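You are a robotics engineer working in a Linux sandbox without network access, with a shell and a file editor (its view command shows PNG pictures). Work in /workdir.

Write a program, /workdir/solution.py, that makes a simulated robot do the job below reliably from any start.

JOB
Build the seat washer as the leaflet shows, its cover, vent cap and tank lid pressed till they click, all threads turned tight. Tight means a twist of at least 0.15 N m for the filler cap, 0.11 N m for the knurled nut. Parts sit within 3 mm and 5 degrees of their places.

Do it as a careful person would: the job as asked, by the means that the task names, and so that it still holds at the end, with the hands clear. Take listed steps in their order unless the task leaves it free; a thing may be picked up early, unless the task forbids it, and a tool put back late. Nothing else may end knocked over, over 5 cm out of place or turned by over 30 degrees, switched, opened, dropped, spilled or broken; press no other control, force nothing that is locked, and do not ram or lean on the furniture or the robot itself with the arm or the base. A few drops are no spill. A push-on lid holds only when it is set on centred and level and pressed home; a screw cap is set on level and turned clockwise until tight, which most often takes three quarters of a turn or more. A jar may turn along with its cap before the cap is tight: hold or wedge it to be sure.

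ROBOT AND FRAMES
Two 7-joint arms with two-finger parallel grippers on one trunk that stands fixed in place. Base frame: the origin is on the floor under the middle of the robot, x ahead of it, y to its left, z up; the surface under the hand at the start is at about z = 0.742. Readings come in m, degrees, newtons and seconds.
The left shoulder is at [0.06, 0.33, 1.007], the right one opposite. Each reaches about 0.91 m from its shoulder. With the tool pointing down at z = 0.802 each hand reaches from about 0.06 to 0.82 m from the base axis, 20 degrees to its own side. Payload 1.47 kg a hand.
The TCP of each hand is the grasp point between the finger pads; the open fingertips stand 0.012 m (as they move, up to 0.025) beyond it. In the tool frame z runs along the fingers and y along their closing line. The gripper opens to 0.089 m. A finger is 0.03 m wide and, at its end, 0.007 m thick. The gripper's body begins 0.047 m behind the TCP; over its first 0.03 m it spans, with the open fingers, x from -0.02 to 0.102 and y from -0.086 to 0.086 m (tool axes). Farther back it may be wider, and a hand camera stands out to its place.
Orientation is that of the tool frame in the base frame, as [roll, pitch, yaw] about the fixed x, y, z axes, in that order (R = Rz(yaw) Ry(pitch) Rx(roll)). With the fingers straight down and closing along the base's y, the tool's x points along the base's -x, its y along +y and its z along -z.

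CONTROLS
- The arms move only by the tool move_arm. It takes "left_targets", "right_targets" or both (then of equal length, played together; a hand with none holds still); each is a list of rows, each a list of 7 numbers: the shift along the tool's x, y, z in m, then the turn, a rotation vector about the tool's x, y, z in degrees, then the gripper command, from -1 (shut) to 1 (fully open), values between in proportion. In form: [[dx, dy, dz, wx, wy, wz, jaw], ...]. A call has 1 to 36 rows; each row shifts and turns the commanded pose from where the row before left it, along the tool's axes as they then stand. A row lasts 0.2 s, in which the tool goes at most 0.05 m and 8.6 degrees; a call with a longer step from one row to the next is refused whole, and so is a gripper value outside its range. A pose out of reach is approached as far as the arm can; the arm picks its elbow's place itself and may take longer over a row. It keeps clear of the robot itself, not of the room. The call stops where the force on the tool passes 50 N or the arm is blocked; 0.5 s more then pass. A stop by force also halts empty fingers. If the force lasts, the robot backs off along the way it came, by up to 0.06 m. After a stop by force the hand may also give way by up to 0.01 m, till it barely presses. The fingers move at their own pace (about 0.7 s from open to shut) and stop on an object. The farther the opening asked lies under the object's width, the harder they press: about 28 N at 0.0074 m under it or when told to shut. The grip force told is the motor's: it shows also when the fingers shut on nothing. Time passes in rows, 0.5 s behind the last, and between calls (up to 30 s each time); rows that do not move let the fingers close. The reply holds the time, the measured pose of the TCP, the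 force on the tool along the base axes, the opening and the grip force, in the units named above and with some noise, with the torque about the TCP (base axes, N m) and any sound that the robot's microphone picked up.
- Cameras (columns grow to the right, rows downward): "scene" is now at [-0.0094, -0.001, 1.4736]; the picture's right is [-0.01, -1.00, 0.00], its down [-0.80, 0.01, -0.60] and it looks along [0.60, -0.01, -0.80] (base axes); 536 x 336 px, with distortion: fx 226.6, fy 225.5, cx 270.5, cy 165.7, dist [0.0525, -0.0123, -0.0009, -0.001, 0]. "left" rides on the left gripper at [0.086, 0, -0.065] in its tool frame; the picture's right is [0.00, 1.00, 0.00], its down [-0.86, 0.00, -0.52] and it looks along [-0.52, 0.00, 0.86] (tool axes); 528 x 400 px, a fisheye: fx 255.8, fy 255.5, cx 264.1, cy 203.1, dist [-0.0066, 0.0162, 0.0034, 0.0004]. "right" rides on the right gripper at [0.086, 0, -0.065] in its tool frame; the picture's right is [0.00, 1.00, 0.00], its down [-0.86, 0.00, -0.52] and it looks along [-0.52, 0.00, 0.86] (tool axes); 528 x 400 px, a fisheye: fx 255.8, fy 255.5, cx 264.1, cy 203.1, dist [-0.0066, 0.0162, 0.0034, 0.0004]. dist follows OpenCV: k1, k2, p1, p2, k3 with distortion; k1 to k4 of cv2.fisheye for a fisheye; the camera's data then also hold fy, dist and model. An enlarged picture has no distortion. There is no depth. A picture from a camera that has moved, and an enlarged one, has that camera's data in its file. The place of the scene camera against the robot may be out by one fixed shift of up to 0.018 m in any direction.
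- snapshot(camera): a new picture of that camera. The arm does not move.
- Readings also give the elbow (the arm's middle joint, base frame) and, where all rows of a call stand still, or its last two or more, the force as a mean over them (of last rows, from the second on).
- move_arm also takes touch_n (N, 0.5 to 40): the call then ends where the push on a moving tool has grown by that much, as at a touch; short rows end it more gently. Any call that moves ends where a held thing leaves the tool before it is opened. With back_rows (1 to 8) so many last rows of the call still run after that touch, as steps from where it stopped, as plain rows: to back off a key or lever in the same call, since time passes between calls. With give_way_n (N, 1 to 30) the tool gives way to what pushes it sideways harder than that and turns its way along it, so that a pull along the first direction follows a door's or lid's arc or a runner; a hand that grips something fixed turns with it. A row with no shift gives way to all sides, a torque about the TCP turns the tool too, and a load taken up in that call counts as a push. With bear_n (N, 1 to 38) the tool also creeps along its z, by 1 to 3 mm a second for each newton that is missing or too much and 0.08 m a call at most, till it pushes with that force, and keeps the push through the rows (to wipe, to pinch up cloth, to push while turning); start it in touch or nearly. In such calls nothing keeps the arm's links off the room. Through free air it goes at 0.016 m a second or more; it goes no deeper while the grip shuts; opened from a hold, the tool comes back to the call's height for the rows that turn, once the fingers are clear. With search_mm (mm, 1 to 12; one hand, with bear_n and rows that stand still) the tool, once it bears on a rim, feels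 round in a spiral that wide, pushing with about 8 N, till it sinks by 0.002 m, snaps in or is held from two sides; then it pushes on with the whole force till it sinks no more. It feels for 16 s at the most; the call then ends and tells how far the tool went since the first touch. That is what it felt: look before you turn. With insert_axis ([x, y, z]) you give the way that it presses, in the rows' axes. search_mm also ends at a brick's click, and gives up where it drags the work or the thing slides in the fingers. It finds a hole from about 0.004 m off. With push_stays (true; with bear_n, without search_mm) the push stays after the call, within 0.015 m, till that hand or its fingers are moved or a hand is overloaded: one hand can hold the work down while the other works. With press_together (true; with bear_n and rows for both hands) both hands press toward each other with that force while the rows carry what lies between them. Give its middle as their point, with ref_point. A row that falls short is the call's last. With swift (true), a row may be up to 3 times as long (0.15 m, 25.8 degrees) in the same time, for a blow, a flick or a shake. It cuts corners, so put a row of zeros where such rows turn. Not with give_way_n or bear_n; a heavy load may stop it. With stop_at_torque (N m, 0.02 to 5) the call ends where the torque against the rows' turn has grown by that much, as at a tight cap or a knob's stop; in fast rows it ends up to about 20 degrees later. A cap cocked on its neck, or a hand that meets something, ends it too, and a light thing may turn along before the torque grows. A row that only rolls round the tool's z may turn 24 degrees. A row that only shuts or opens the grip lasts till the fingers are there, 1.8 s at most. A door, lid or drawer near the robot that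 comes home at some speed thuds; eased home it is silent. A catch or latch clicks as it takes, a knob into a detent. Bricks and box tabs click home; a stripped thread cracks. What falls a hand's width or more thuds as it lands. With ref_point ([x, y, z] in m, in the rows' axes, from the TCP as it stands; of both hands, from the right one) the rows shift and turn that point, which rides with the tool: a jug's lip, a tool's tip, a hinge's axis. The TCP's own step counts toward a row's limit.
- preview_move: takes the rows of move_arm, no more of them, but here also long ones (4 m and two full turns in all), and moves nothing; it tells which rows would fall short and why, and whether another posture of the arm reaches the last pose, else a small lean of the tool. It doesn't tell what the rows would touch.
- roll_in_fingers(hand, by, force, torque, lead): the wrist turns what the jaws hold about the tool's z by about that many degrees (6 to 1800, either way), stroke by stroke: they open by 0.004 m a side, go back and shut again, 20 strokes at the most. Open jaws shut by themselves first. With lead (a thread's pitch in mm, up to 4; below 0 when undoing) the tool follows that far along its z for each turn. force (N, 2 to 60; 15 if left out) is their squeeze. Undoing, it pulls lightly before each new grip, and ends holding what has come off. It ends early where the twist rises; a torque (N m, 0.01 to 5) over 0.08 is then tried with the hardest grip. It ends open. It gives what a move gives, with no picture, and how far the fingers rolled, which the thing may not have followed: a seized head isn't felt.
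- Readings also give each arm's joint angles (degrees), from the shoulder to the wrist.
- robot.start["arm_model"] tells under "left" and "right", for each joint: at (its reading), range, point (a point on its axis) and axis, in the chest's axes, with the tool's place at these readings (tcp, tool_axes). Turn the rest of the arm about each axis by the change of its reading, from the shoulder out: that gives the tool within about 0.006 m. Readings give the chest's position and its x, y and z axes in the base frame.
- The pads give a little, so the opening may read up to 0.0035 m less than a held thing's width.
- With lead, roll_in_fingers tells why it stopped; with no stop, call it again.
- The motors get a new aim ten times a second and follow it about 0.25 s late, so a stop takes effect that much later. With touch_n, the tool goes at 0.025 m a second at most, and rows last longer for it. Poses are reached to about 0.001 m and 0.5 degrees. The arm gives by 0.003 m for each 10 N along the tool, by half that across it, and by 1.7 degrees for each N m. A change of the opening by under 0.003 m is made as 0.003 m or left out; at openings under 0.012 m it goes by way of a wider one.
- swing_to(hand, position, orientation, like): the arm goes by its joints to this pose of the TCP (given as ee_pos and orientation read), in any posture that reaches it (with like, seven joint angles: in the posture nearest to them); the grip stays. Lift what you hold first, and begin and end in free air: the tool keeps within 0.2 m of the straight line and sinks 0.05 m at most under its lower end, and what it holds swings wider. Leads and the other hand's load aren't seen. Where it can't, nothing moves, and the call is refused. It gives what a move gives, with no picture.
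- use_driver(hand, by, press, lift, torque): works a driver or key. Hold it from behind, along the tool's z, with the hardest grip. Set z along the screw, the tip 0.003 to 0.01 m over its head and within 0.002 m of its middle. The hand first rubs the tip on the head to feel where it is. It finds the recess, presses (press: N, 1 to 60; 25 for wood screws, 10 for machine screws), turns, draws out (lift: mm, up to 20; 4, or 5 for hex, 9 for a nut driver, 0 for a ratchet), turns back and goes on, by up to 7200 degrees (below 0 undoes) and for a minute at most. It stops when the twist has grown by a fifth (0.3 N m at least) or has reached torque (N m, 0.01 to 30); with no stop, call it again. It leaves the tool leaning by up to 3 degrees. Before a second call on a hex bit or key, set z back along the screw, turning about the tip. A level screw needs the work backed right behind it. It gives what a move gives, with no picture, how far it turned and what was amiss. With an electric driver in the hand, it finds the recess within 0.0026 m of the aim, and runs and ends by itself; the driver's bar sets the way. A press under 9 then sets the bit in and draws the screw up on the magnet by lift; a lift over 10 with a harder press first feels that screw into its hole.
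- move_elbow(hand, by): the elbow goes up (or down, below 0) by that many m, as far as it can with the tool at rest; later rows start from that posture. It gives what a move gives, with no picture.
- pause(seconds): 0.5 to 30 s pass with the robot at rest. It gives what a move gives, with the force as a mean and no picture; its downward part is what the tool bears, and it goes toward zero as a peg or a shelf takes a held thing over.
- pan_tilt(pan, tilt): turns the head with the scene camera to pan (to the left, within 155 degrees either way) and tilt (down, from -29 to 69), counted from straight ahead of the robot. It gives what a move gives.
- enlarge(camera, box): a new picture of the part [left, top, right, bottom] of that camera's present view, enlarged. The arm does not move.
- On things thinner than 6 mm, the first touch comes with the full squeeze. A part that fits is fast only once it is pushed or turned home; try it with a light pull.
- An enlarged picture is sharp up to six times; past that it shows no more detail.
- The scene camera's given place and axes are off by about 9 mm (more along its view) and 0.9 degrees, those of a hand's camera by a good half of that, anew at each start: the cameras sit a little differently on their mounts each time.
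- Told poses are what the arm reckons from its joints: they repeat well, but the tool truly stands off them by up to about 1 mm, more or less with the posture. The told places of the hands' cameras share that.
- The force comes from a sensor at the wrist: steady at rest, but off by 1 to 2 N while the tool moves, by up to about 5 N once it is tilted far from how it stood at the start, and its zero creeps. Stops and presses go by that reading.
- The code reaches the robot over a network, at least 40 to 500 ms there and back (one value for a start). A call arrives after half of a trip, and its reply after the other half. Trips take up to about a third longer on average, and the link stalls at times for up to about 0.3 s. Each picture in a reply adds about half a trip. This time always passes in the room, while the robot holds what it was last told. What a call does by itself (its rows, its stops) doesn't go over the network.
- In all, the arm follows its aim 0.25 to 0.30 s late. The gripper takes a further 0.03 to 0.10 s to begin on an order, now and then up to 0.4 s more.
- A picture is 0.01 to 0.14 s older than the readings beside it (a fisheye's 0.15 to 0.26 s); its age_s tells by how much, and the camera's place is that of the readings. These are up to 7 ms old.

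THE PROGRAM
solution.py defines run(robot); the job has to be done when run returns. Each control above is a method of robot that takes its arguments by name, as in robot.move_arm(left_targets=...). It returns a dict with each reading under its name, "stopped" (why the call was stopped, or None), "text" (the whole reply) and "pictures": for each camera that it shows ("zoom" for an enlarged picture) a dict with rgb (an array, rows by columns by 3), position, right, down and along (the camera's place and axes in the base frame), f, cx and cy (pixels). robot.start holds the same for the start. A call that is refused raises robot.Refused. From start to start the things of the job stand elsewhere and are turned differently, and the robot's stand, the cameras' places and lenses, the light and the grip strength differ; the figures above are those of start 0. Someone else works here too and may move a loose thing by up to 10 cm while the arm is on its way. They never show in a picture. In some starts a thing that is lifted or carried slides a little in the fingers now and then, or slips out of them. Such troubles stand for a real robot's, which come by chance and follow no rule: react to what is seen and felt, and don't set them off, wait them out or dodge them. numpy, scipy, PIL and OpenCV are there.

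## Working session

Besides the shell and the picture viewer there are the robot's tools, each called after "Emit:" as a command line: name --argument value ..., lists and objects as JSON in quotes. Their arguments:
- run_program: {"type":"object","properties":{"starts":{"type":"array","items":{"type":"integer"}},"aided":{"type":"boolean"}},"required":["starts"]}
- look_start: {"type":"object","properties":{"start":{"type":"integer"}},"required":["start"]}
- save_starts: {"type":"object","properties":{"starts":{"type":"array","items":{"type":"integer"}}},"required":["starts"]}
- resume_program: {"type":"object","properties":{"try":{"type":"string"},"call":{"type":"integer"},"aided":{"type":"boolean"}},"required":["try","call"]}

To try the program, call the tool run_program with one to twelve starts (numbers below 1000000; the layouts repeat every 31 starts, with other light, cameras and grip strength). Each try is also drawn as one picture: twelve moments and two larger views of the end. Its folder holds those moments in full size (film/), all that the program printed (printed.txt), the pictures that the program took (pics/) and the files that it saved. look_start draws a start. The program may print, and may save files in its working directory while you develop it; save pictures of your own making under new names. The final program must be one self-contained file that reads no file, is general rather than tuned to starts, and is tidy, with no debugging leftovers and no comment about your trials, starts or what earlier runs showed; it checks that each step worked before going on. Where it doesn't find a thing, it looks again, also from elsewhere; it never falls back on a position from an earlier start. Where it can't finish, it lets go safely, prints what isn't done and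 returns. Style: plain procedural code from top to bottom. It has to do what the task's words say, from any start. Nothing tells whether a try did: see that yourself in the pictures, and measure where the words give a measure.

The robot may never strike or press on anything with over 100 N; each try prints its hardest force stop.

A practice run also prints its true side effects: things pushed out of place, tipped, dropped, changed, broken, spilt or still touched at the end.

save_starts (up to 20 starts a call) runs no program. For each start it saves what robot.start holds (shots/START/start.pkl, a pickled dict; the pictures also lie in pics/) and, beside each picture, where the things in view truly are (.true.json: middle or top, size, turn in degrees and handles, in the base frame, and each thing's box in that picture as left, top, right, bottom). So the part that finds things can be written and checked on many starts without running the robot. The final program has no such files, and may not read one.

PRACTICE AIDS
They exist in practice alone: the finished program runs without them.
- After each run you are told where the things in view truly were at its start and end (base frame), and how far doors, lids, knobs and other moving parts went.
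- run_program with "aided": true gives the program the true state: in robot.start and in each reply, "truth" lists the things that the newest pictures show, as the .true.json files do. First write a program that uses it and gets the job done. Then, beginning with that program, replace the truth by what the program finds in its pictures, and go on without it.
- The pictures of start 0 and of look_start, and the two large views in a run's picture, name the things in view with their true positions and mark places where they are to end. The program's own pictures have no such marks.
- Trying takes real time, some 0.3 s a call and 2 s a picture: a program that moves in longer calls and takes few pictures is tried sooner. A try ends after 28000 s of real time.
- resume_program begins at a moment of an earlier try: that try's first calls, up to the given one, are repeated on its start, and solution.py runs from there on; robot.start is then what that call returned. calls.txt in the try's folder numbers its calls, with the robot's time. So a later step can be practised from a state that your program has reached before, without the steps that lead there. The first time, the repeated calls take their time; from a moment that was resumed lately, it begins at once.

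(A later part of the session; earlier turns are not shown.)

```bash
cd /workdir; cat src/c_vision.py src/d_motion.py
```

```text
# ---------------------------------------------------------------- matching models to pictures
# A picture is an enlarged (pinhole) view with the camera's pose and the hand it rides on.

def pixels(picture, points):
    local = carry(inverse(picture["camera"]), points)
    return local[..., :2] / np.maximum(local[..., 2:], 1.0) * picture["f"] + picture["centre"]


def sample(image, at):
    at = np.asarray(at, np.float32)
    flat = at.reshape(-1, at.shape[-2], 2)
    found = [cv2.remap(image, flat[k:k + 30000], None, cv2.INTER_LINEAR, borderMode=cv2.BORDER_REPLICATE)
             for k in range(0, len(flat), 30000)]
    return np.concatenate(found).reshape(at.shape[:-1] + image.shape[2:])


def in_frame(picture, at):
    return ((at > 3) & (at < np.array(picture["rgb"].shape[1::-1]) - 4)).all(-1)


def pixels_per_mm(picture, point):
    return picture["f"] / max(carry(inverse(picture["camera"]), point)[2], 30)


def develop(picture):
    """Adds a smoothed copy with the shadows lifted, and its level of noise."""
    tone = cv2.GaussianBlur(16 * np.sqrt(picture["rgb"].astype(np.float32) + 8), (0, 0), 0.8)
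    noise = np.median(np.linalg.norm(np.diff(tone, axis=1), axis=2))
    return dict(picture, tone=tone, noise=max(noise, 0.6), fields={})


def unhidden(points, eye, model, pose, margin):
    """Which points are seen from the eye past a body, found by marching along the lines of sight."""
    points, eye = carry(inverse(pose), points), carry(inverse(pose), eye)
    ray, length = unit(eye - points), np.linalg.norm(eye - points, axis=1)
    to_middle = Z * model["height"] / 2 - points
    nearest = np.clip((to_middle * ray).sum(1), 0, length)
    size = span(model)
    live = np.flatnonzero(np.linalg.norm(to_middle - nearest[:, None] * ray, axis=1) < size)
    seen, gone = np.ones(len(points), bool), np.full(len(points), 0.8)
    for _ in range(45):
        if not len(live):
            break
        gap = distance(model["solids"], points[live] + ray[live] * gone[live, None])
        seen[live[gap < margin]] = False
        gone[live] += np.maximum(gap, 0.7)
        live = live[(gap >= margin) & (gone[live] < np.minimum(length[live] - 20, nearest[live] + size))]
    return seen


def outline(picture, model, pose, others):
    """The model's edge samples that the picture should show."""
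    eye = picture["camera"][:3, 3]
    edges = [model["edges"]]
    for radius, low, high, x, y in model["walls"]:
        local = carry(inverse(pose), eye) - (x, y, 0)
        if np.hypot(*local[:2]) > 1.5 * radius:
            for s in (-1, 1):
                a = np.arctan2(local[1], local[0]) + s * np.arccos(radius / np.hypot(*local[:2]))
                foot = radius * np.array([np.cos(a), np.sin(a), 0]) + (x, y, 0)
                edges.append(line(foot + Z * low, foot + Z * high, int(np.clip((high - low) / 3, 3, 20))))
    edges = np.vstack(edges)
    edges = edges[in_frame(picture, pixels(picture, carry(pose, edges[:, :3])))]
    if others is None:
        return edges
    edges = edges[unhidden(carry(pose, edges[:, :3]), eye, model, pose, -0.35)]
    for body, place in [(hand_shape(picture["gap"]), picture["tool"] @ FINGER_OFFSET), *others]:
        edges = edges[unhidden(carry(pose, edges[:, :3]), eye, body, place, -0.1)]
    return edges


def edge_normals(picture, pose, edges):
    at = pixels(picture, carry(pose, edges[:, :3]))
    along = unit(pixels(picture, carry(pose, edges[:, :3] + 0.1 * edges[:, 3:])) - at)
    return at, along[:, ::-1] * (1, -1)


def edge_field(picture, level):
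    """The direction of edges (as a doubled angle) in the picture made smaller by 2 ** (level / 2)."""
    if level not in picture["fields"]:
        factor = 2 ** (-level / 2)
        small = cv2.resize(picture["tone"], None, fx=factor, fy=factor, interpolation=cv2.INTER_AREA)
        dx, dy = cv2.Sobel(small, -1, 1, 0) / 8, cv2.Sobel(small, -1, 0, 1) / 8
        xx, yy, xy = (dx * dx).sum(2), (dy * dy).sum(2), (dx * dy).sum(2)
        field = np.dstack([xx - yy, 2 * xy]) / (xx + yy + 25 + 4 * np.median(xx + yy))[..., None]
        field[[0, -1]], field[:, [0, -1]] = 0, 0
        picture["fields"][level] = cv2.GaussianBlur(field, (0, 0), 0.7), factor
    return picture["fields"][level]


def sweep(pictures, model, poses, shifts, step, others=()):
    """Tries each pose with each shift and returns the one whose edges run most like the pictures', with its score."""
    best = (0, poses[0])
    for pose in poses:
        total, count = np.zeros(len(shifts)), 0
        for picture in pictures:
            edges = outline(picture, model, pose, others)
            if len(edges) < 8:
                continue
            scale = pixels_per_mm(picture, carry(pose, Z * model["height"]))
            field, factor = edge_field(picture, max(0, int(round(2 * np.log2(scale * step / 1.3)))))
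            normal = edge_normals(picture, pose, edges)[1]
            wanted = np.c_[normal[:, 0] ** 2 - normal[:, 1] ** 2, 2 * normal[:, 0] * normal[:, 1]]
            at = pixels(picture, carry(pose, edges[:, :3]) + shifts[:, None])
            total += (sample(field, (at + 0.5) * factor - 0.5) * wanted).sum((1, 2))
            count += len(edges)
        if count and total.max() / count > best[0]:
            best = (total.max() / count, shift(*shifts[total.argmax()]) @ pose)
    return best


def grid(step, *spans):
    """Shifts on a grid; each span is a direction and how far to go along it either way."""
    shifts = np.zeros((1, 3))
    for direction, reach in spans:
        count = int(np.ceil(reach / step))
        shifts = (shifts[:, None] + np.arange(-count, count + 1)[:, None] * step * direction).reshape(-1, 3)
    return shifts


def nearest_edges(picture, at, normal, window):
    """For each sample: how far along its normal the likeliest edge lies, in pixels, and its strength."""
    steps = np.arange(-np.ceil(window) - 1, np.ceil(window) + 1.1, 0.5)
    spots = at[:, None] + normal[:, None] * steps[:, None]
    along = normal[:, None, ::-1] * (1, -1)
    profile = sum(sample(picture["tone"], spots + k * along) for k in (-1.2, 0, 1.2)) / 3
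    slope, steps = np.linalg.norm(profile[:, 2:] - profile[:, :-2], axis=2), steps[1:-1]
    peaks = (slope[:, 1:-1] > slope[:, :-2]) & (slope[:, 1:-1] >= slope[:, 2:])
    merit = peaks * np.minimum(slope[:, 1:-1], 25) ** 0.7 * np.exp(-1.5 * (steps[1:-1] / window) ** 2)
    rows, k = np.arange(len(at)), merit.argmax(1) + 1
    before, top, after = slope[rows, k - 1], slope[rows, k], slope[rows, k + 1]
    between = 0.25 * (before - after) / np.minimum(before - 2 * top + after, -1e-6)
    return steps[k] + np.clip(between, -0.25, 0.25), top * (merit.max(1) > 0) / picture["noise"]


def refine(views, pose, slack, others=(), axes=np.eye(3), expected=None, windows=(1.5, 1.0, 0.6, 0.4, 0.4)):
    """Fits a pose to the edges in views, which are pairs of a picture and a model.

    slack tells how far the pose may stray from the expected one: three shifts along
    the axes and three turns about them. Returns the pose, the share of the model's
    edges that were found, and how many were in view.
    """
    expected = pose if expected is None else expected
    middle = Z * views[0][1]["height"] * 0.7
    share, count = 0.0, 0
    for window in windows:
        pivot, rows, found = carry(pose, middle), [], []
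        for picture, model in views:
            edges = outline(picture, model, pose, others)
            if not len(edges):
                continue
            scale = pixels_per_mm(picture, pivot)
            at, normal = edge_normals(picture, pose, edges)
            miss, strength = nearest_edges(picture, at, normal, max(window * scale, 1.5))
            points = carry(pose, edges[:, :3])
            moves = [np.broadcast_to(a, points.shape) for a in axes.T] + [np.cross(np.radians(a), points - pivot) for a in axes.T]
            slopes = np.array([((pixels(picture, points + 0.01 * m) - at) * normal).sum(1) * 100 for m in moves]).T
            scatter = np.hypot(0.3, 0.1 * scale)
            rows.append(np.c_[slopes / scatter, miss / scatter, np.clip((strength - 1.5) / 3, 0, 1)])
            found.append((strength > 2.2) & (np.abs(miss) < 2.5 * scatter))
        if not rows:
            return pose, 0.0, 0
        rows, found = np.vstack(rows), np.concatenate(found)
        share, count = found.mean(), len(found)
        slopes, miss, trust = rows[:, :6], rows[:, 6], rows[:, 7] * min(1, 60 / count)
        strayed = np.r_[(pivot - carry(expected, middle)) @ axes, turn_of(pose @ inverse(expected)) @ axes]
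        stiffness, change = 1 / np.square(slack), np.zeros(6)
        for _ in range(6):
            weight = trust / (1 + ((miss - slopes @ change) / (1 + 2 * window)) ** 2) ** 2
            change = np.linalg.solve(slopes.T * weight @ slopes + np.diag(stiffness),
                                     slopes.T * weight @ miss - stiffness * strayed)
        pose = shift(*axes @ change[:3]) @ turn(axes @ change[3:], pivot) @ pose
    return pose, share, count


# ---------------------------------------------------------------- moving the arms

SIDE = {"left": 1, "right": -1}
HIGH = 250    # the height over the table at which an empty hand travels
OVER_ALL = 130   # the height at which it clears any loose part
now = {}      # the robot, its last reply, the cameras' mounts, the openings asked for, what is held and was heard
things = {}   # name -> kind, pose and whether it has been fitted to the washer


class Trouble(Exception):
    """A step went wrong and has to be tried afresh."""


def call(control, **arguments):
    reply = getattr(now["robot"], control)(**arguments)
    if "clock" in reply:
        now["reply"] = reply
    now["heard"] += str(reply.get("heard") or "")
    return reply


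def aim(hand):
    """The pose that the hand was last told, which its rows count from; it follows that more truly than it reads."""
    told = now["told"].get(hand)
    return told if told is not None and miss(hand, told) < 1.6 else tool(hand)


def tool(hand):
    pose = shift(*np.array(now["reply"][hand + "_ee_pos"]) * 1000)
    pose[:3, :3] = Rotation.from_euler("xyz", now["reply"][hand + "_orientation"], degrees=True).as_matrix()
    return pose


def opening(hand):
    return now["reply"][hand + "_finger_gap"] * 1000


def shoulder(hand):
    return np.array([60, 330 * SIDE[hand], 1007])


def pointing(heading, tilt):
    """The fingers down with the camera toward the heading, and tilted to point that way."""
    return turn(Z * heading) @ turn(-Y * tilt) @ turn(X * 180)


def outward(hand, poses):
    """The bearing of the wrist from the shoulder."""
    return bearing((poses[..., :3, 3] - 247 * poses[..., :3, 2] - shoulder(hand)).T)


def wrist_roll(hand, poses):
    """How far the hand is rolled from the middle of its range, where the camera faces outward."""
    return wrap(bearing(poses[..., :3, 1].T) + 90 - outward(hand, poses))


def spare_reach(hand, poses):
    along = poses[..., :3, 2]
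    to_wrist = poses[..., :3, 3] - 247 * along - shoulder(hand)
    height = (to_wrist * along).sum(-1)
    return 648.9 - np.hypot(np.linalg.norm(to_wrist - height[..., None] * along, axis=-1) - 76, height)


def leaned(hand, pose):
    """The pose, leaned outward about the TCP as far as it takes to reach it."""
    axis = np.cross(unit((pose[:3, 3] - shoulder(hand)) * (1, 1, 0)), Z)
    for _ in range(40):
        if spare_reach(hand, pose) > 6:
            break
        pose = turn(axis, pose[:3, 3]) @ pose
    return pose


def roll_between(hand, start, end):
    """The turn about the upright from one pose to another, the way round that keeps the wrist off its stop."""
    roll = wrist_roll(hand, end) - wrist_roll(hand, start) + outward(hand, end) - outward(hand, start)
    return roll if abs(wrap(roll)) > 40 else wrap(roll)


def between(hand, start, end, share):
    roll = roll_between(hand, start, end)
    pose = turn(Z * roll * share) @ turn(turn_of(turn(-Z * roll) @ end @ inverse(start)) * share) @ start
    pose[:3, 3] = start[:3, 3] + share * (end[:3, 3] - start[:3, 3])
    return pose


def way(hand, start, end, step, bend):
    """The poses of the rows from start to end, at most step and bend apart."""
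    count = int(max(np.linalg.norm(end[:3, 3] - start[:3, 3]) / step, abs(roll_between(hand, start, end)) / bend)) + 1
    while True:
        poses = [start] + [leaned(hand, between(hand, start, end, k / count)) for k in range(1, count)] + [end]
        if count > 100 or all(np.linalg.norm(turn_of(b @ inverse(a))) < bend for a, b in zip(poses, poses[1:])):
            return poses[1:]
        count += 1


def row(hand, change=np.eye(4)):
    jaw = np.clip(2 * now["asked"][hand] / FULLY_OPEN - 1, -1, 1)
    return [float(value) for value in (*change[:3, 3] / 1000, *turn_of(change), jaw)]


def move(hand, *goals, step=45, bend=8.4, rest=0, **options):
    """Moves through the goals, then rests for some rows. Returns the reply."""
    poses = [aim(hand)]
    for goal in goals:
        poses += way(hand, poses[-1], goal, step, bend)
    rows = [row(hand, inverse(a) @ b) for a, b in zip(poses, poses[1:])] + [row(hand)] * rest
    for first in range(0, len(rows), 36):
        reply = call("move_arm", **{hand + "_targets": rows[first:first + 36]}, **options)
        if reply["stopped"]:
            break
    now["told"][hand] = None if reply["stopped"] else poses[-1]
    return reply


def miss(hand, goal):
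    """How far the tool is from the goal, counting a degree as a millimetre."""
    change = inverse(tool(hand)) @ goal
    return np.linalg.norm(np.r_[change[:3, 3], turn_of(change)])


def go(hand, *goals, step=45, within=2, **options):
    """Moves through free air and makes sure that the tool has come that near the last goal."""
    for _ in range(3):
        stopped = move(hand, *goals, step=step, rest=2, **options)["stopped"]
        if now["held"] and not holding(now["held"].hand, now["held"].pinch):
            raise Trouble("it slipped out of the fingers")
        if stopped and "left the tool" not in stopped:
            now["lost"] = "base"
            raise Trouble("the arm was stopped on its way")
        if not stopped:
            goals = goals[-1:]
            if miss(hand, goals[0]) < within:
                return
    if miss(hand, goals[-1]) > within + 2:
        raise Trouble("the arm can't reach there")


def lower(hand, *goals):
    """Lowers the open fingers, feeling for what might be in their way."""
    move(hand, *goals, step=5, rest=2, touch_n=5)
    if miss(hand, goals[-1]) > 3:
        raise Trouble("the fingers met something")


def holding(hand, pinch):
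    least = max(pinch.width - pinch.squeeze - 1, 0.7 * pinch.width - 2)
    return least < opening(hand) < pinch.width + 3 and now["reply"][hand + "_grasp_force"] > 0.5


def grip(hand, *gaps):
    """Sets the fingers to one opening after the other and lets them come to rest."""
    rows = []
    for now["asked"][hand] in gaps:
        rows += [row(hand)] * 2
    call("move_arm", **{hand + "_targets": rows + [row(hand)]})


def take_hold(hand, pinch):
    """Shuts the fingers on something, the last of the way gently."""
    grip(hand, max(pinch.width + 2, 13), pinch.width - pinch.squeeze)
    if not holding(hand, pinch):
        raise Trouble("the fingers missed it")


def raised(pose, by):
    return shift(z=by) @ pose


def at_height(hand, pose, height):
    return leaned(hand, raised(pose, FLOOR + height - pose[2, 3]))


def withdraw(hand):
    """Takes the empty hand straight up to where it can travel."""
    if tool(hand)[2, 3] < FLOOR + HIGH - 10:
        height = max(HIGH, tool(hand)[2, 3] - FLOOR + 60)
        go(hand, leaned(hand, raised(tool(hand), 60)), at_height(hand, tool(hand), height), within=20)


def swing_to(hand, pose):
    """Swings the hand by its joints to a pose, with the elbow up. Returns whether the arm found a way."""
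    like = [-SIDE[hand] * outward(hand, pose), -10, 0, 100, 0, 60, SIDE[hand] * wrist_roll(hand, pose)]
    orientation = Rotation.from_matrix(pose[:3, :3]).as_euler("xyz", degrees=True)
    try:
        call("swing_to", hand=hand, position=(pose[:3, 3] / 1000).tolist(), orientation=orientation.tolist(),
             like=[float(angle) for angle in like])
    except now["robot"].Refused:
        return False
    now["told"][hand] = pose
    return True


def swing(hand, pose):
    """Takes the empty hand high over the table to a pose, if need be in several stages."""
    withdraw(hand)
    for share in (0.5, 0.35, 0.65, 0.2):
        if swing_to(hand, pose):
            return
        swing_to(hand, leaned(hand, between(hand, tool(hand), pose, share)))
    go(hand, pose)


def park(hand):
    pose = shift(380, 500 * SIDE[hand], FLOOR + 300) @ pointing(0, 14)
    if miss(hand, pose) > 30:
        swing(hand, pose)


def other(hand):
    return "left" if hand == "right" else "right"


def take_turn(hand):
    """Gets the other hand out of this one's way."""
    park(other(hand))
```

```bash
cd /workdir; cat src/e_looking.py src/e_survey.py
```

```text
# ---------------------------------------------------------------- looking

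FOUND, PLAINLY, CLEARLY = 0.4, 0.53, 0.75   # shares of a model's edges that a close look shows
SOFT = ("seal", "foam", "boot")             # the kinds that give in the fingers


def enlarged(hand, box, rows=None):
    zoom = call("enlarge", camera=hand, box=[int(side) for side in box])["pictures"]["zoom"]
    return develop({"rgb": zoom["rgb"][:rows], "f": zoom["f"], "centre": np.array([zoom["cx"], zoom["cy"]]),
                    "camera": tool(hand) @ now["mount"][hand], "tool": tool(hand), "gap": opening(hand)})


def wide(hand):
    """A wide picture of what lies beyond the fingers."""
    return enlarged(hand, (114, 0, 414, 300), 436)


def look(hand, point, size):
    """A picture round a point, size pixels of the fisheye wide."""
    local = carry(inverse(tool(hand) @ now["mount"][hand]), point)
    middle = (264, 203) + 256 * unit(local[:2]) * np.arctan2(np.hypot(*local[:2]), local[2])
    corner_at = np.clip(middle - size / 2, 0, (528 - size, 400 - size))
    return enlarged(hand, [*corner_at, *corner_at + size])


def calibrate(hand):
    """Finds where the camera truly sits on the hand, from the outline of the fingers at two openings."""
    now["mount"][hand] = CAMERA_MOUNT
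    for x in (560, 620, 680):
        views = []
        for gap, box in ((20, (199, 180, 329, 310)), (FULLY_OPEN, (124, 190, 404, 400))):
            grip(hand, gap)
            views.append((dict(enlarged(hand, box), camera=CAMERA_MOUNT), hand_shape(opening(hand))))
        share, mount = mount_from(views)
        if share > CLEARLY:
            now["mount"][hand] = mount
            return
        swing(hand, shift(x, 250 * SIDE[hand], FLOOR + HIGH) @ pointing(0, 30))
    raise Trouble(f"the {hand} camera doesn't show the fingers")


def mount_from(views):
    """The share of the fingers' edges that the views show, and the camera's pose on the hand that fits them best."""
    best = (0, np.eye(4))
    for depth in np.arange(-30, 31, 2.0):
        right, down, _ = CAMERA_MOUNT[:3, :3].T
        pose = shift(*unit(Z * fingertip(20) - CAMERA_MOUNT[:3, 3]) * depth)
        _, pose = sweep([views[0][0]], views[0][1], [pose], grid(0.8, (right, 20), (down, 20)), 0.8, None)
        pose, share, _ = refine(views, pose, (8, 8, 8, 0.8, 0.8, 0.8), None, expected=np.eye(4),
                                windows=(1.5, 1.5, 1.0, 0.6, 0.4, 0.3))
        if share > best[0]:
            best = (share, pose)
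    return best[0], FINGER_OFFSET @ inverse(best[1]) @ CAMERA_MOUNT


def body(name):
    return SHAPES[things[name]["kind"]], things[name]["pose"]


def bodies(*without):
    return [body(name) for name in things if name not in without]


def middle_of(name):
    model, pose = body(name)
    return carry(pose, Z * model["height"] / 2)


def relocate(name, pose):
    """Puts a thing at a new pose in the robot's mind; what is fitted to the base goes with it."""
    change = pose @ inverse(things[name]["pose"])
    things[name]["pose"] = pose
    if name == "base":
        for thing in things.values():
            if thing["fitted"]:
                thing["pose"] = change @ thing["pose"]


def sight(picture, name, reach, slack, least=0, step=0.7):
    """Looks for a thing within reach of where it is thought to be. Returns the share of its edges that were found."""
    model, pose = body(name)
    others = bodies(name)
    _, found = sweep([picture], model, [pose], grid(step, (X, reach), (Y, reach)), step, others)
    expected = shift(*(found - pose)[:3, 3] * (reach > 2)) @ pose
    found, share, count = refine([(picture, model)], found, slack, others, expected=expected)
    if count < 20 or share < max(least, FOUND):
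        return 0
    relocate(name, found)
    return share


def sight_askew(picture, name, poses, rise, least):
    """Looks for a part that leans, or stands up to rise higher than in one of the poses."""
    model, others = SHAPES[things[name]["kind"]], bodies(name)
    poses = [turn(turn(Z * heading)[:3, 0] * lean, carry(pose, Z * model["height"] / 2)) @ pose for pose in poses
             for lean in (0, 8, 16, 24) for heading in range(0, 360, 45 if lean else 360)]
    _, pose = sweep([picture], model, poses, grid(1.3, (X, 7), (Y, 7), (Z, rise / 2 + 2)) + Z * rise / 2, 1.3, others)
    pose, share, count = refine([(picture, model)], pose, (3, 3, 3, 6, 6, 3), others, windows=(2, 1.5, 1, 0.6, 0.4))
    if count < 20 or share < max(least, FOUND):
        return 0
    things[name]["pose"] = pose
    return share


def sight_held(picture, name, in_hand):
    """Finds how a part sits in the fingers; it may have slid along them or turned between them."""
    kind, others, hand_pose = things[name]["kind"], bodies(name), picture["tool"]
    squash = np.diag([1, min(picture["gap"] / PINCHES[kind][0].width, 1) if kind in SOFT else 1, 1, 1])
    views, axes, expected = [(picture, SHAPES[kind])], hand_pose[:3, :3], hand_pose @ squash @ in_hand
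    pose, share, _ = refine(views, expected, (0.6, 0.3, 0.5, 0.5, 1, 1), others, axes, expected)
    pad = carry(hand_pose, Z * (fingertip(picture["gap"]) - 8))
    poses = [turn(axes[:, 1] * pitch, pad) @ expected for pitch in range(-24, 25, 4)]
    _, slid = sweep([picture], SHAPES[kind], poses, grid(1, (axes[:, 0], 12), (axes[:, 2], 14)), 1, others)
    slid, slid_share, _ = refine(views, slid, (3, 0.3, 3, 0.5, 4, 1), others, axes)
    if slid_share > share + 0.08:
        pose, share = slid, slid_share
    things[name]["pose"] = hand_pose @ inverse(squash) @ inverse(hand_pose) @ pose
    things[name]["pose"][:3, :3] = Rotation.from_matrix(things[name]["pose"][:3, :3]).as_matrix()
    return share
# ---------------------------------------------------------------- finding the parts on the table
# How each kind looks from above, the easiest to find first: a ring (radius, height) on which it shows one colour,
# that colour (logarithms of red to green, blue to green and brightness, against the mat), and how much it glints.

LOOKS = {
    "base": (55, 24, (-0.57, 0.18, -0.57), 0.3),
    "clean": (22, 95, (-0.5, 0.44, -0.5), 0.4),
    "cover": (20, 50, (-0.65, 0.18, -0.55), 0.4),
    "waste": (20, 90, (-0.05, 0.1, -0.6), 0.3),
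    "lid": (20, 12, (-0.06, 0.17, -0.9), 0.25),
    "boot": (15, 36, (-0.06, 0.17, -1.8), 0.4),
    "cap": (14, 24, (-0.38, 0.66, -0.55), 0.3),
    "foam": (14, 18, (0.04, -0.6, -0.05), 0.25),
    "float": (10, 18, (0.48, -0.5, -0.28), 0.25),
    "seal": (9.5, 8.5, (0.68, -0.09, -0.57), 0.3),
    "vent": (24.5, 22, (-0.04, 0.13, 0.28), 0.25),
    "impeller": (18, 12, (-0.04, 0.12, 0.26), 0.25),
    "motor": (12, 54, (-0.05, 0.14, 0.05), 0.5),
    "strainer": (9, 23, (-0.05, 0.14, -0.15), 0.35),
    "stand": (13.5, 30, (0.15, -0.2, -0.2), 0.35),
    "nut": (7, 13, (0.15, -0.7, -0.3), 0.7),
    "nozzle": (5, 40, (-0.06, 0.17, -1.1), 0.45),
}
TABLE = grid(5, (X, 270), (Y, 500)) + (595, 0, FLOOR)   # the places that the hands can reach
VIEWPOINTS = ([(520, 220), (720, 220), (720, -40), (720, -300), (520, -300), (520, -40)],
              [(620, -400), (620, -170), (620, 80), (620, 340)])
ROUND_ABOUT = [(20, 0), (-80, 90), (110, -90)]          # viewpoints round one place
POSSIBLE, LIKELY, SURE = 0.26, 0.34, 0.42               # merits of a match in wide pictures


def colours(picture):
    """The picture's colours measured against the mat, which is the warmest of the pale surfaces."""
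    if "colours" not in picture:
        tone = np.log(cv2.GaussianBlur(picture["rgb"].astype(np.float32), (0, 0), 1.0) + 8)
        spots = tone[::5, ::5].reshape(-1, 3)
        pale = spots[(np.ptp(spots, axis=1) < 0.5) & (spots[:, 1] > np.percentile(spots[:, 1], 90) - 0.5)]
        warmth = pale[:, 1] - pale[:, 2]
        tone -= np.median(pale[warmth >= np.percentile(warmth, 70)], 0)
        picture["colours"] = np.dstack([tone[..., 0] - tone[..., 1], tone[..., 2] - tone[..., 1], tone.mean(2)])
    return picture["colours"]


def beyond_area(points):
    low, high = now["area"]
    return np.linalg.norm(np.maximum(np.maximum(low - points[..., :2], points[..., :2] - high), 0), axis=-1)


def likeness(pictures, kind, points, radius):
    """For each point, how far a ring round it shows a patch of the colour of that kind of part."""
    colour, glint = LOOKS[kind][2:]
    leeway = np.array([0.06 + 0.25 * abs(colour[0]), 0.06 + 0.25 * abs(colour[1]), glint])
    spots = points[:, None] + np.vstack([ring(radius, 0, 8), ring(SHAPES[kind]["radius"] + 12, 0, 8)])[:, :3]
    total, count = 0, 0.5
    for picture in pictures:
        match = np.exp(-np.square((colours(picture) - colour) / leeway).sum(2) / 2).astype(np.float32)
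        at = pixels(picture, spots)
        seen, found = in_frame(picture, at[:, :8]).all(1), sample(match, at)
        total, count = total + seen * (found[:, :8].mean(1) - 0.5 * found[:, 8:].mean(1)), count + seen
    return np.maximum(total / count, 0) * np.exp(-(beyond_area(points) / 110) ** 2)


def strongest(patch, points, size):
    """The strength and the middle of the strongest patch of colour, which is then wiped out."""
    strength, middle = patch.max(), points[patch.argmax()]
    for _ in range(3):
        near = np.linalg.norm((points - middle)[:, :2], axis=1) < size + 4
        middle = np.average(points[near], 0, patch[near] ** 2 + 1e-9)
    patch[near | (patch == strength)] = 0
    return strength, middle


def on_its_side(model):
    return shift(z=model["radius"]) @ turn(Y * 90) @ shift(z=-model["height"] / 2)


def postures(kind, spacing):
    """The ways in which a part can rest on a place, turned in steps of about that many mm at its rim."""
    model = SHAPES[kind]
    yaws = np.linspace(0, 360, 2 * int(np.pi * model["radius"] / spacing), endpoint=False)
    if kind == "base":
        return [turn(Z * yaw) for yaw in yaws]
    if kind == "cover":
        return [np.eye(4)] + [turn(Z * yaw) @ on_its_side(model) for yaw in yaws]
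    if kind in OBLONG:
        return [turn(Z * yaw) for yaw in yaws[yaws < 180]]
    return [np.eye(4)]


def search(pictures, kind, places, others):
    """The likeliest pose of a part at one of the places, beside the things already known, and its merit."""
    model, (radius, height, _, _) = SHAPES[kind], LOOKS[kind]
    patch = likeness(pictures, kind, places + Z * height, radius)
    for other_model, pose in others:
        if not (kind == "nozzle" and other_model is SHAPES["stand"]):
            live = np.flatnonzero(patch > 0.02)
            gaps = distance(other_model["solids"], carry(inverse(pose), places[live] + Z * 6))
            patch[live[gaps < radius]] = 0
    size = model["height"] / 2 if kind == "cover" else model["radius"]
    step, reach = max(2, size / 30), min(5 + size / 4, 25)
    shifts, rests = grid(step, (X, reach), (Y, reach)), postures(kind, 2.5 * step)
    best, least = (0, None), max(0.04, patch.max() / 5)
    for batch in range(8):
        guesses = []
        while patch.max() > least and len(guesses) < min(60 / len(rests), 3 + 4 * batch):
            strength, place = strongest(patch, places, size)
            poses = [shift(*place) @ rest for rest in rests]
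            guesses.append((sweep(pictures, model, poses, shifts, step, None)[0] * strength ** 0.3, strength, poses))
        for _, strength, poses in sorted(guesses, key=lambda guess: -guess[0])[:2]:
            _, rough = sweep(pictures, model, poses, shifts, step)
            fine, share, count = refine([(picture, model) for picture in pictures], rough, (5, 5, 2, 0.3, 0.3, 8), others,
                                        windows=(2 * step, 1.5 * step, 2, 1.5))
            was, middle = carry(rough, Z * model["height"] / 2), carry(fine, Z * model["height"] / 2)
            pose = shift(*(middle - was)[:2]) @ turn(Z * turn_of(fine @ inverse(rough))[2], was) @ rough
            best = max(best, (share * strength ** 0.3 * min(1, count / 60), pose), key=lambda found: found[0])
        if best[0] > SURE + 0.06 * max(2 - batch, 0):
            break
    return best


def kind_of(name):
    return name.split()[-1]


def redness(pictures, point):
    return sum(sample(colours(picture), pixels(picture, point[None]))[0, 0] for picture in pictures)


def turn_end_for_end(pictures, slack, windows):
    """Tells by its lip which way round the cover lies. Returns whether that is not as it was thought."""
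    model, pose = body("cover")
    merits = []
    for way_round in [pose] + [pose @ shift(z=length) @ turn(X * 180) for length in (90, 97, 104)]:
        way_round, share, count = refine([(picture, model) for picture in pictures], way_round, slack, bodies("cover"), windows=windows)
        lip = carry(way_round, ring(21, 102)[:, :3])
        tints = np.concatenate([sample(colours(picture), pixels(picture, lip))[in_frame(picture, pixels(picture, lip)), 0]
                                for picture in pictures] + [[0]])
        merits.append((count * (share - 0.4) * np.mean(tints < LOOKS["cover"][2][0] / 2), way_round))
    if DEBUG: note('   ends', [round(merit[0], 1) for merit in merits])
    best = max(range(len(merits)), key=lambda k: merits[k][0])
    if best:
        things["cover"]["pose"] = merits[best][1]
    return best > 0


def find(name, pictures, places, least):
    """Searches the pictures for a loose thing and notes its pose if the match is good enough."""
    others = [body(known) for known in things if known != name and not things[known]["fitted"]]
    merit, pose = search(pictures, kind_of(name), places, others)
    if merit <= least:
        return False
    if name == "base":   # its ends look alike: the red switch tells them apart, and later how it stood before
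        pose = max(pose, pose @ turn(Z * 180), key=lambda way_round: way_round[:3, 0] @ things[name]["pose"][:3, 0]
                   if name in things else redness(pictures, carry(way_round, (*SWITCH, 28))))
    if name == "nozzle" and "stand" in things and np.linalg.norm((pose - things["stand"]["pose"])[:2, 3]) < 12:
        pose = shift(z=5) @ pose
    things.setdefault(name, {"kind": kind_of(name), "pose": pose, "fitted": False})
    relocate(name, pose)
    if name == "cover" and lying(pose):
        turn_end_for_end(pictures, (5, 5, 1, 0.3, 0.3, 4), (4, 3, 2, 1.5))
    return True


def places_round(name):
    return grid(5, (X, 140), (Y, 140)) + (*middle_of(name)[:2], FLOOR)


def hover(x, y):
    """Takes a camera high over a place on the table and returns the hand that it rides on."""
    hand = "left" if y > 90 else "right"
    pose = pointing(0, 14)
    pose[:3, 3] = (np.clip(x, 440, 740), y, FLOOR + 358) - pose[:3, :3] @ CAMERA_MOUNT[:3, 3]
    take_turn(hand)
    swing(hand, leaned(hand, pose))
    grip(hand, FULLY_OPEN)
    return hand


def overview(x, y):
    return wide(hover(x, y))


def survey():
    """Finds everything on the table; for what is in doubt it looks again from other places."""
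    names = [name for kind in LOOKS for name in (("first seal", "second seal") if kind == "seal" else (kind,))]
    now["area"], pictures = (TABLE[:, :2].min(0), TABLE[:, :2].max(0)), []
    for viewpoints, least in zip(VIEWPOINTS, (LIKELY, POSSIBLE)):
        if all(name in things or name == "stand" for name in names):
            break
        pictures += [overview(*viewpoint) for viewpoint in viewpoints]
        for name in names:
            if name not in things and find(name, pictures, TABLE, POSSIBLE if name == "stand" else least) and len(things) > 9:
                middles = np.array([middle_of(known)[:2] for known in things])
                now["area"] = (middles.min(0) - 30, middles.max(0) + 30)
    if "base" not in things:
        raise Trouble("the base is nowhere to be seen")


def any_way_up(kind):
    """The ways in which a part can be turned about its middle, about 15 degrees apart."""
    return [turn(Z * heading) @ turn(Y * lean) @ turn(Z * spin) @ shift(z=-SHAPES[kind]["height"] / 2)
            for lean in range(0, 181, 15)
            for heading in np.linspace(0, 360, int(23.5 * np.sin(np.radians(lean))) + 1, endpoint=False)
            for spin in range(0, 180 if kind in OBLONG else 1, 15)]


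def gap_to(others, points):
    """How far points are from the table and the things on it."""
    return np.min([points[:, 2] - FLOOR] + [distance(model["solids"], carry(inverse(pose), points)) for model, pose in others], 0)


def search_fallen(pictures, kind, middle, others):
    """The likeliest pose of a part that rests any way up near a point, and the share of its edges that were found."""
    model = SHAPES[kind]
    step = max(2.5, span(model) / 11)
    shifts, views = grid(step, (X, 4 * step), (Y, 4 * step), (Z, 15)), [(picture, model) for picture in pictures]
    guesses = [sweep(pictures, model, [shift(*middle) @ way_up], shifts, step, None) for way_up in any_way_up(kind)]
    best = (0, None)
    for _, pose in sorted(guesses, key=lambda guess: -guess[0])[:30]:
        pose, share, count = refine(views, pose, (4, 4, 4, 8, 8, 8), others, windows=(2 * step, 1.5 * step, step, 2, 1.5, 1, 0.7))
        if -4 < gap_to(others, carry(pose, model["edges"][:, :3])).min() < 8:
            best = max(best, (share * min(1, count / 100), pose), key=lambda found: found[0])
    return best


def find_fallen(name, pictures, places):
    """Looks closely at the patches of a part's colour, for it may have toppled or landed on something."""
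    kind, others, best = kind_of(name), bodies(name), (0, None)
    points, size = (places[::2, None] + Z * np.arange(5, 170, 10)[:, None]).reshape(-1, 3), span(SHAPES[kind])
    points = points[np.abs(gap_to(others, points) - size / 2 - 3) < size / 2]
    patch = likeness(pictures, kind, points, 0.6 * LOOKS[kind][0])
    for _ in range(3):
        strength, middle = strongest(patch, points, size)
        if strength > 0.05 and best[0] < CLEARLY - 0.05:
            closer = [look(hover(*middle[:2] + offset), middle, min(1.8 * size + 70, 220)) for offset in ROUND_ABOUT]
            best = max(best, search_fallen(closer, kind, middle, others), key=lambda found: found[0])
    if best[0] > PLAINLY:
        things[name] = {"kind": kind, "pose": best[1], "fitted": False}
    return best[0] > PLAINLY


def seek(name):
    """Looks for a thing that isn't where it was: first round that place, then all over the table."""
    pictures, can_fall = [], name != "base"
    if name in things:
        places = places_round(name)
        pictures = [overview(*middle_of(name)[:2] + offset) for offset in ROUND_ABOUT]
        if find_fallen(name, pictures, places) if can_fall else find(name, pictures, places, SURE):
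            return
    pictures += [overview(*viewpoint) for viewpoint in VIEWPOINTS[0]]
    if not (find(name, pictures, TABLE, SURE) or can_fall and find_fallen(name, pictures, TABLE)
            or find(name, pictures, TABLE, POSSIBLE)):
        raise Trouble("it is nowhere to be seen")


def keep_track(picture):
    """Notes the new places of loose things that have been moved. Returns whether there are any."""
    moved = False
    for name in [name for name in things if not things[name]["fitted"]]:
        model, pose = body(name)
        if in_frame(picture, pixels(picture, middle_of(name))) and len(outline(picture, model, pose, bodies(name))) > 40:
            _, pose = sweep([picture], model, [pose], grid(2, (X, 6), (Y, 6)), 2)
            share = refine([(picture, model)], pose, (3, 3, 2, 0.3, 0.3, 3), bodies(name), windows=(4, 2, 1.5))[1]
            before = middle_of(name)
            if share < 0.5 and find(name, [picture], places_round(name), max(share + 0.1, SURE)):
                moved |= np.linalg.norm(middle_of(name) - before) > 8
    return moved
```

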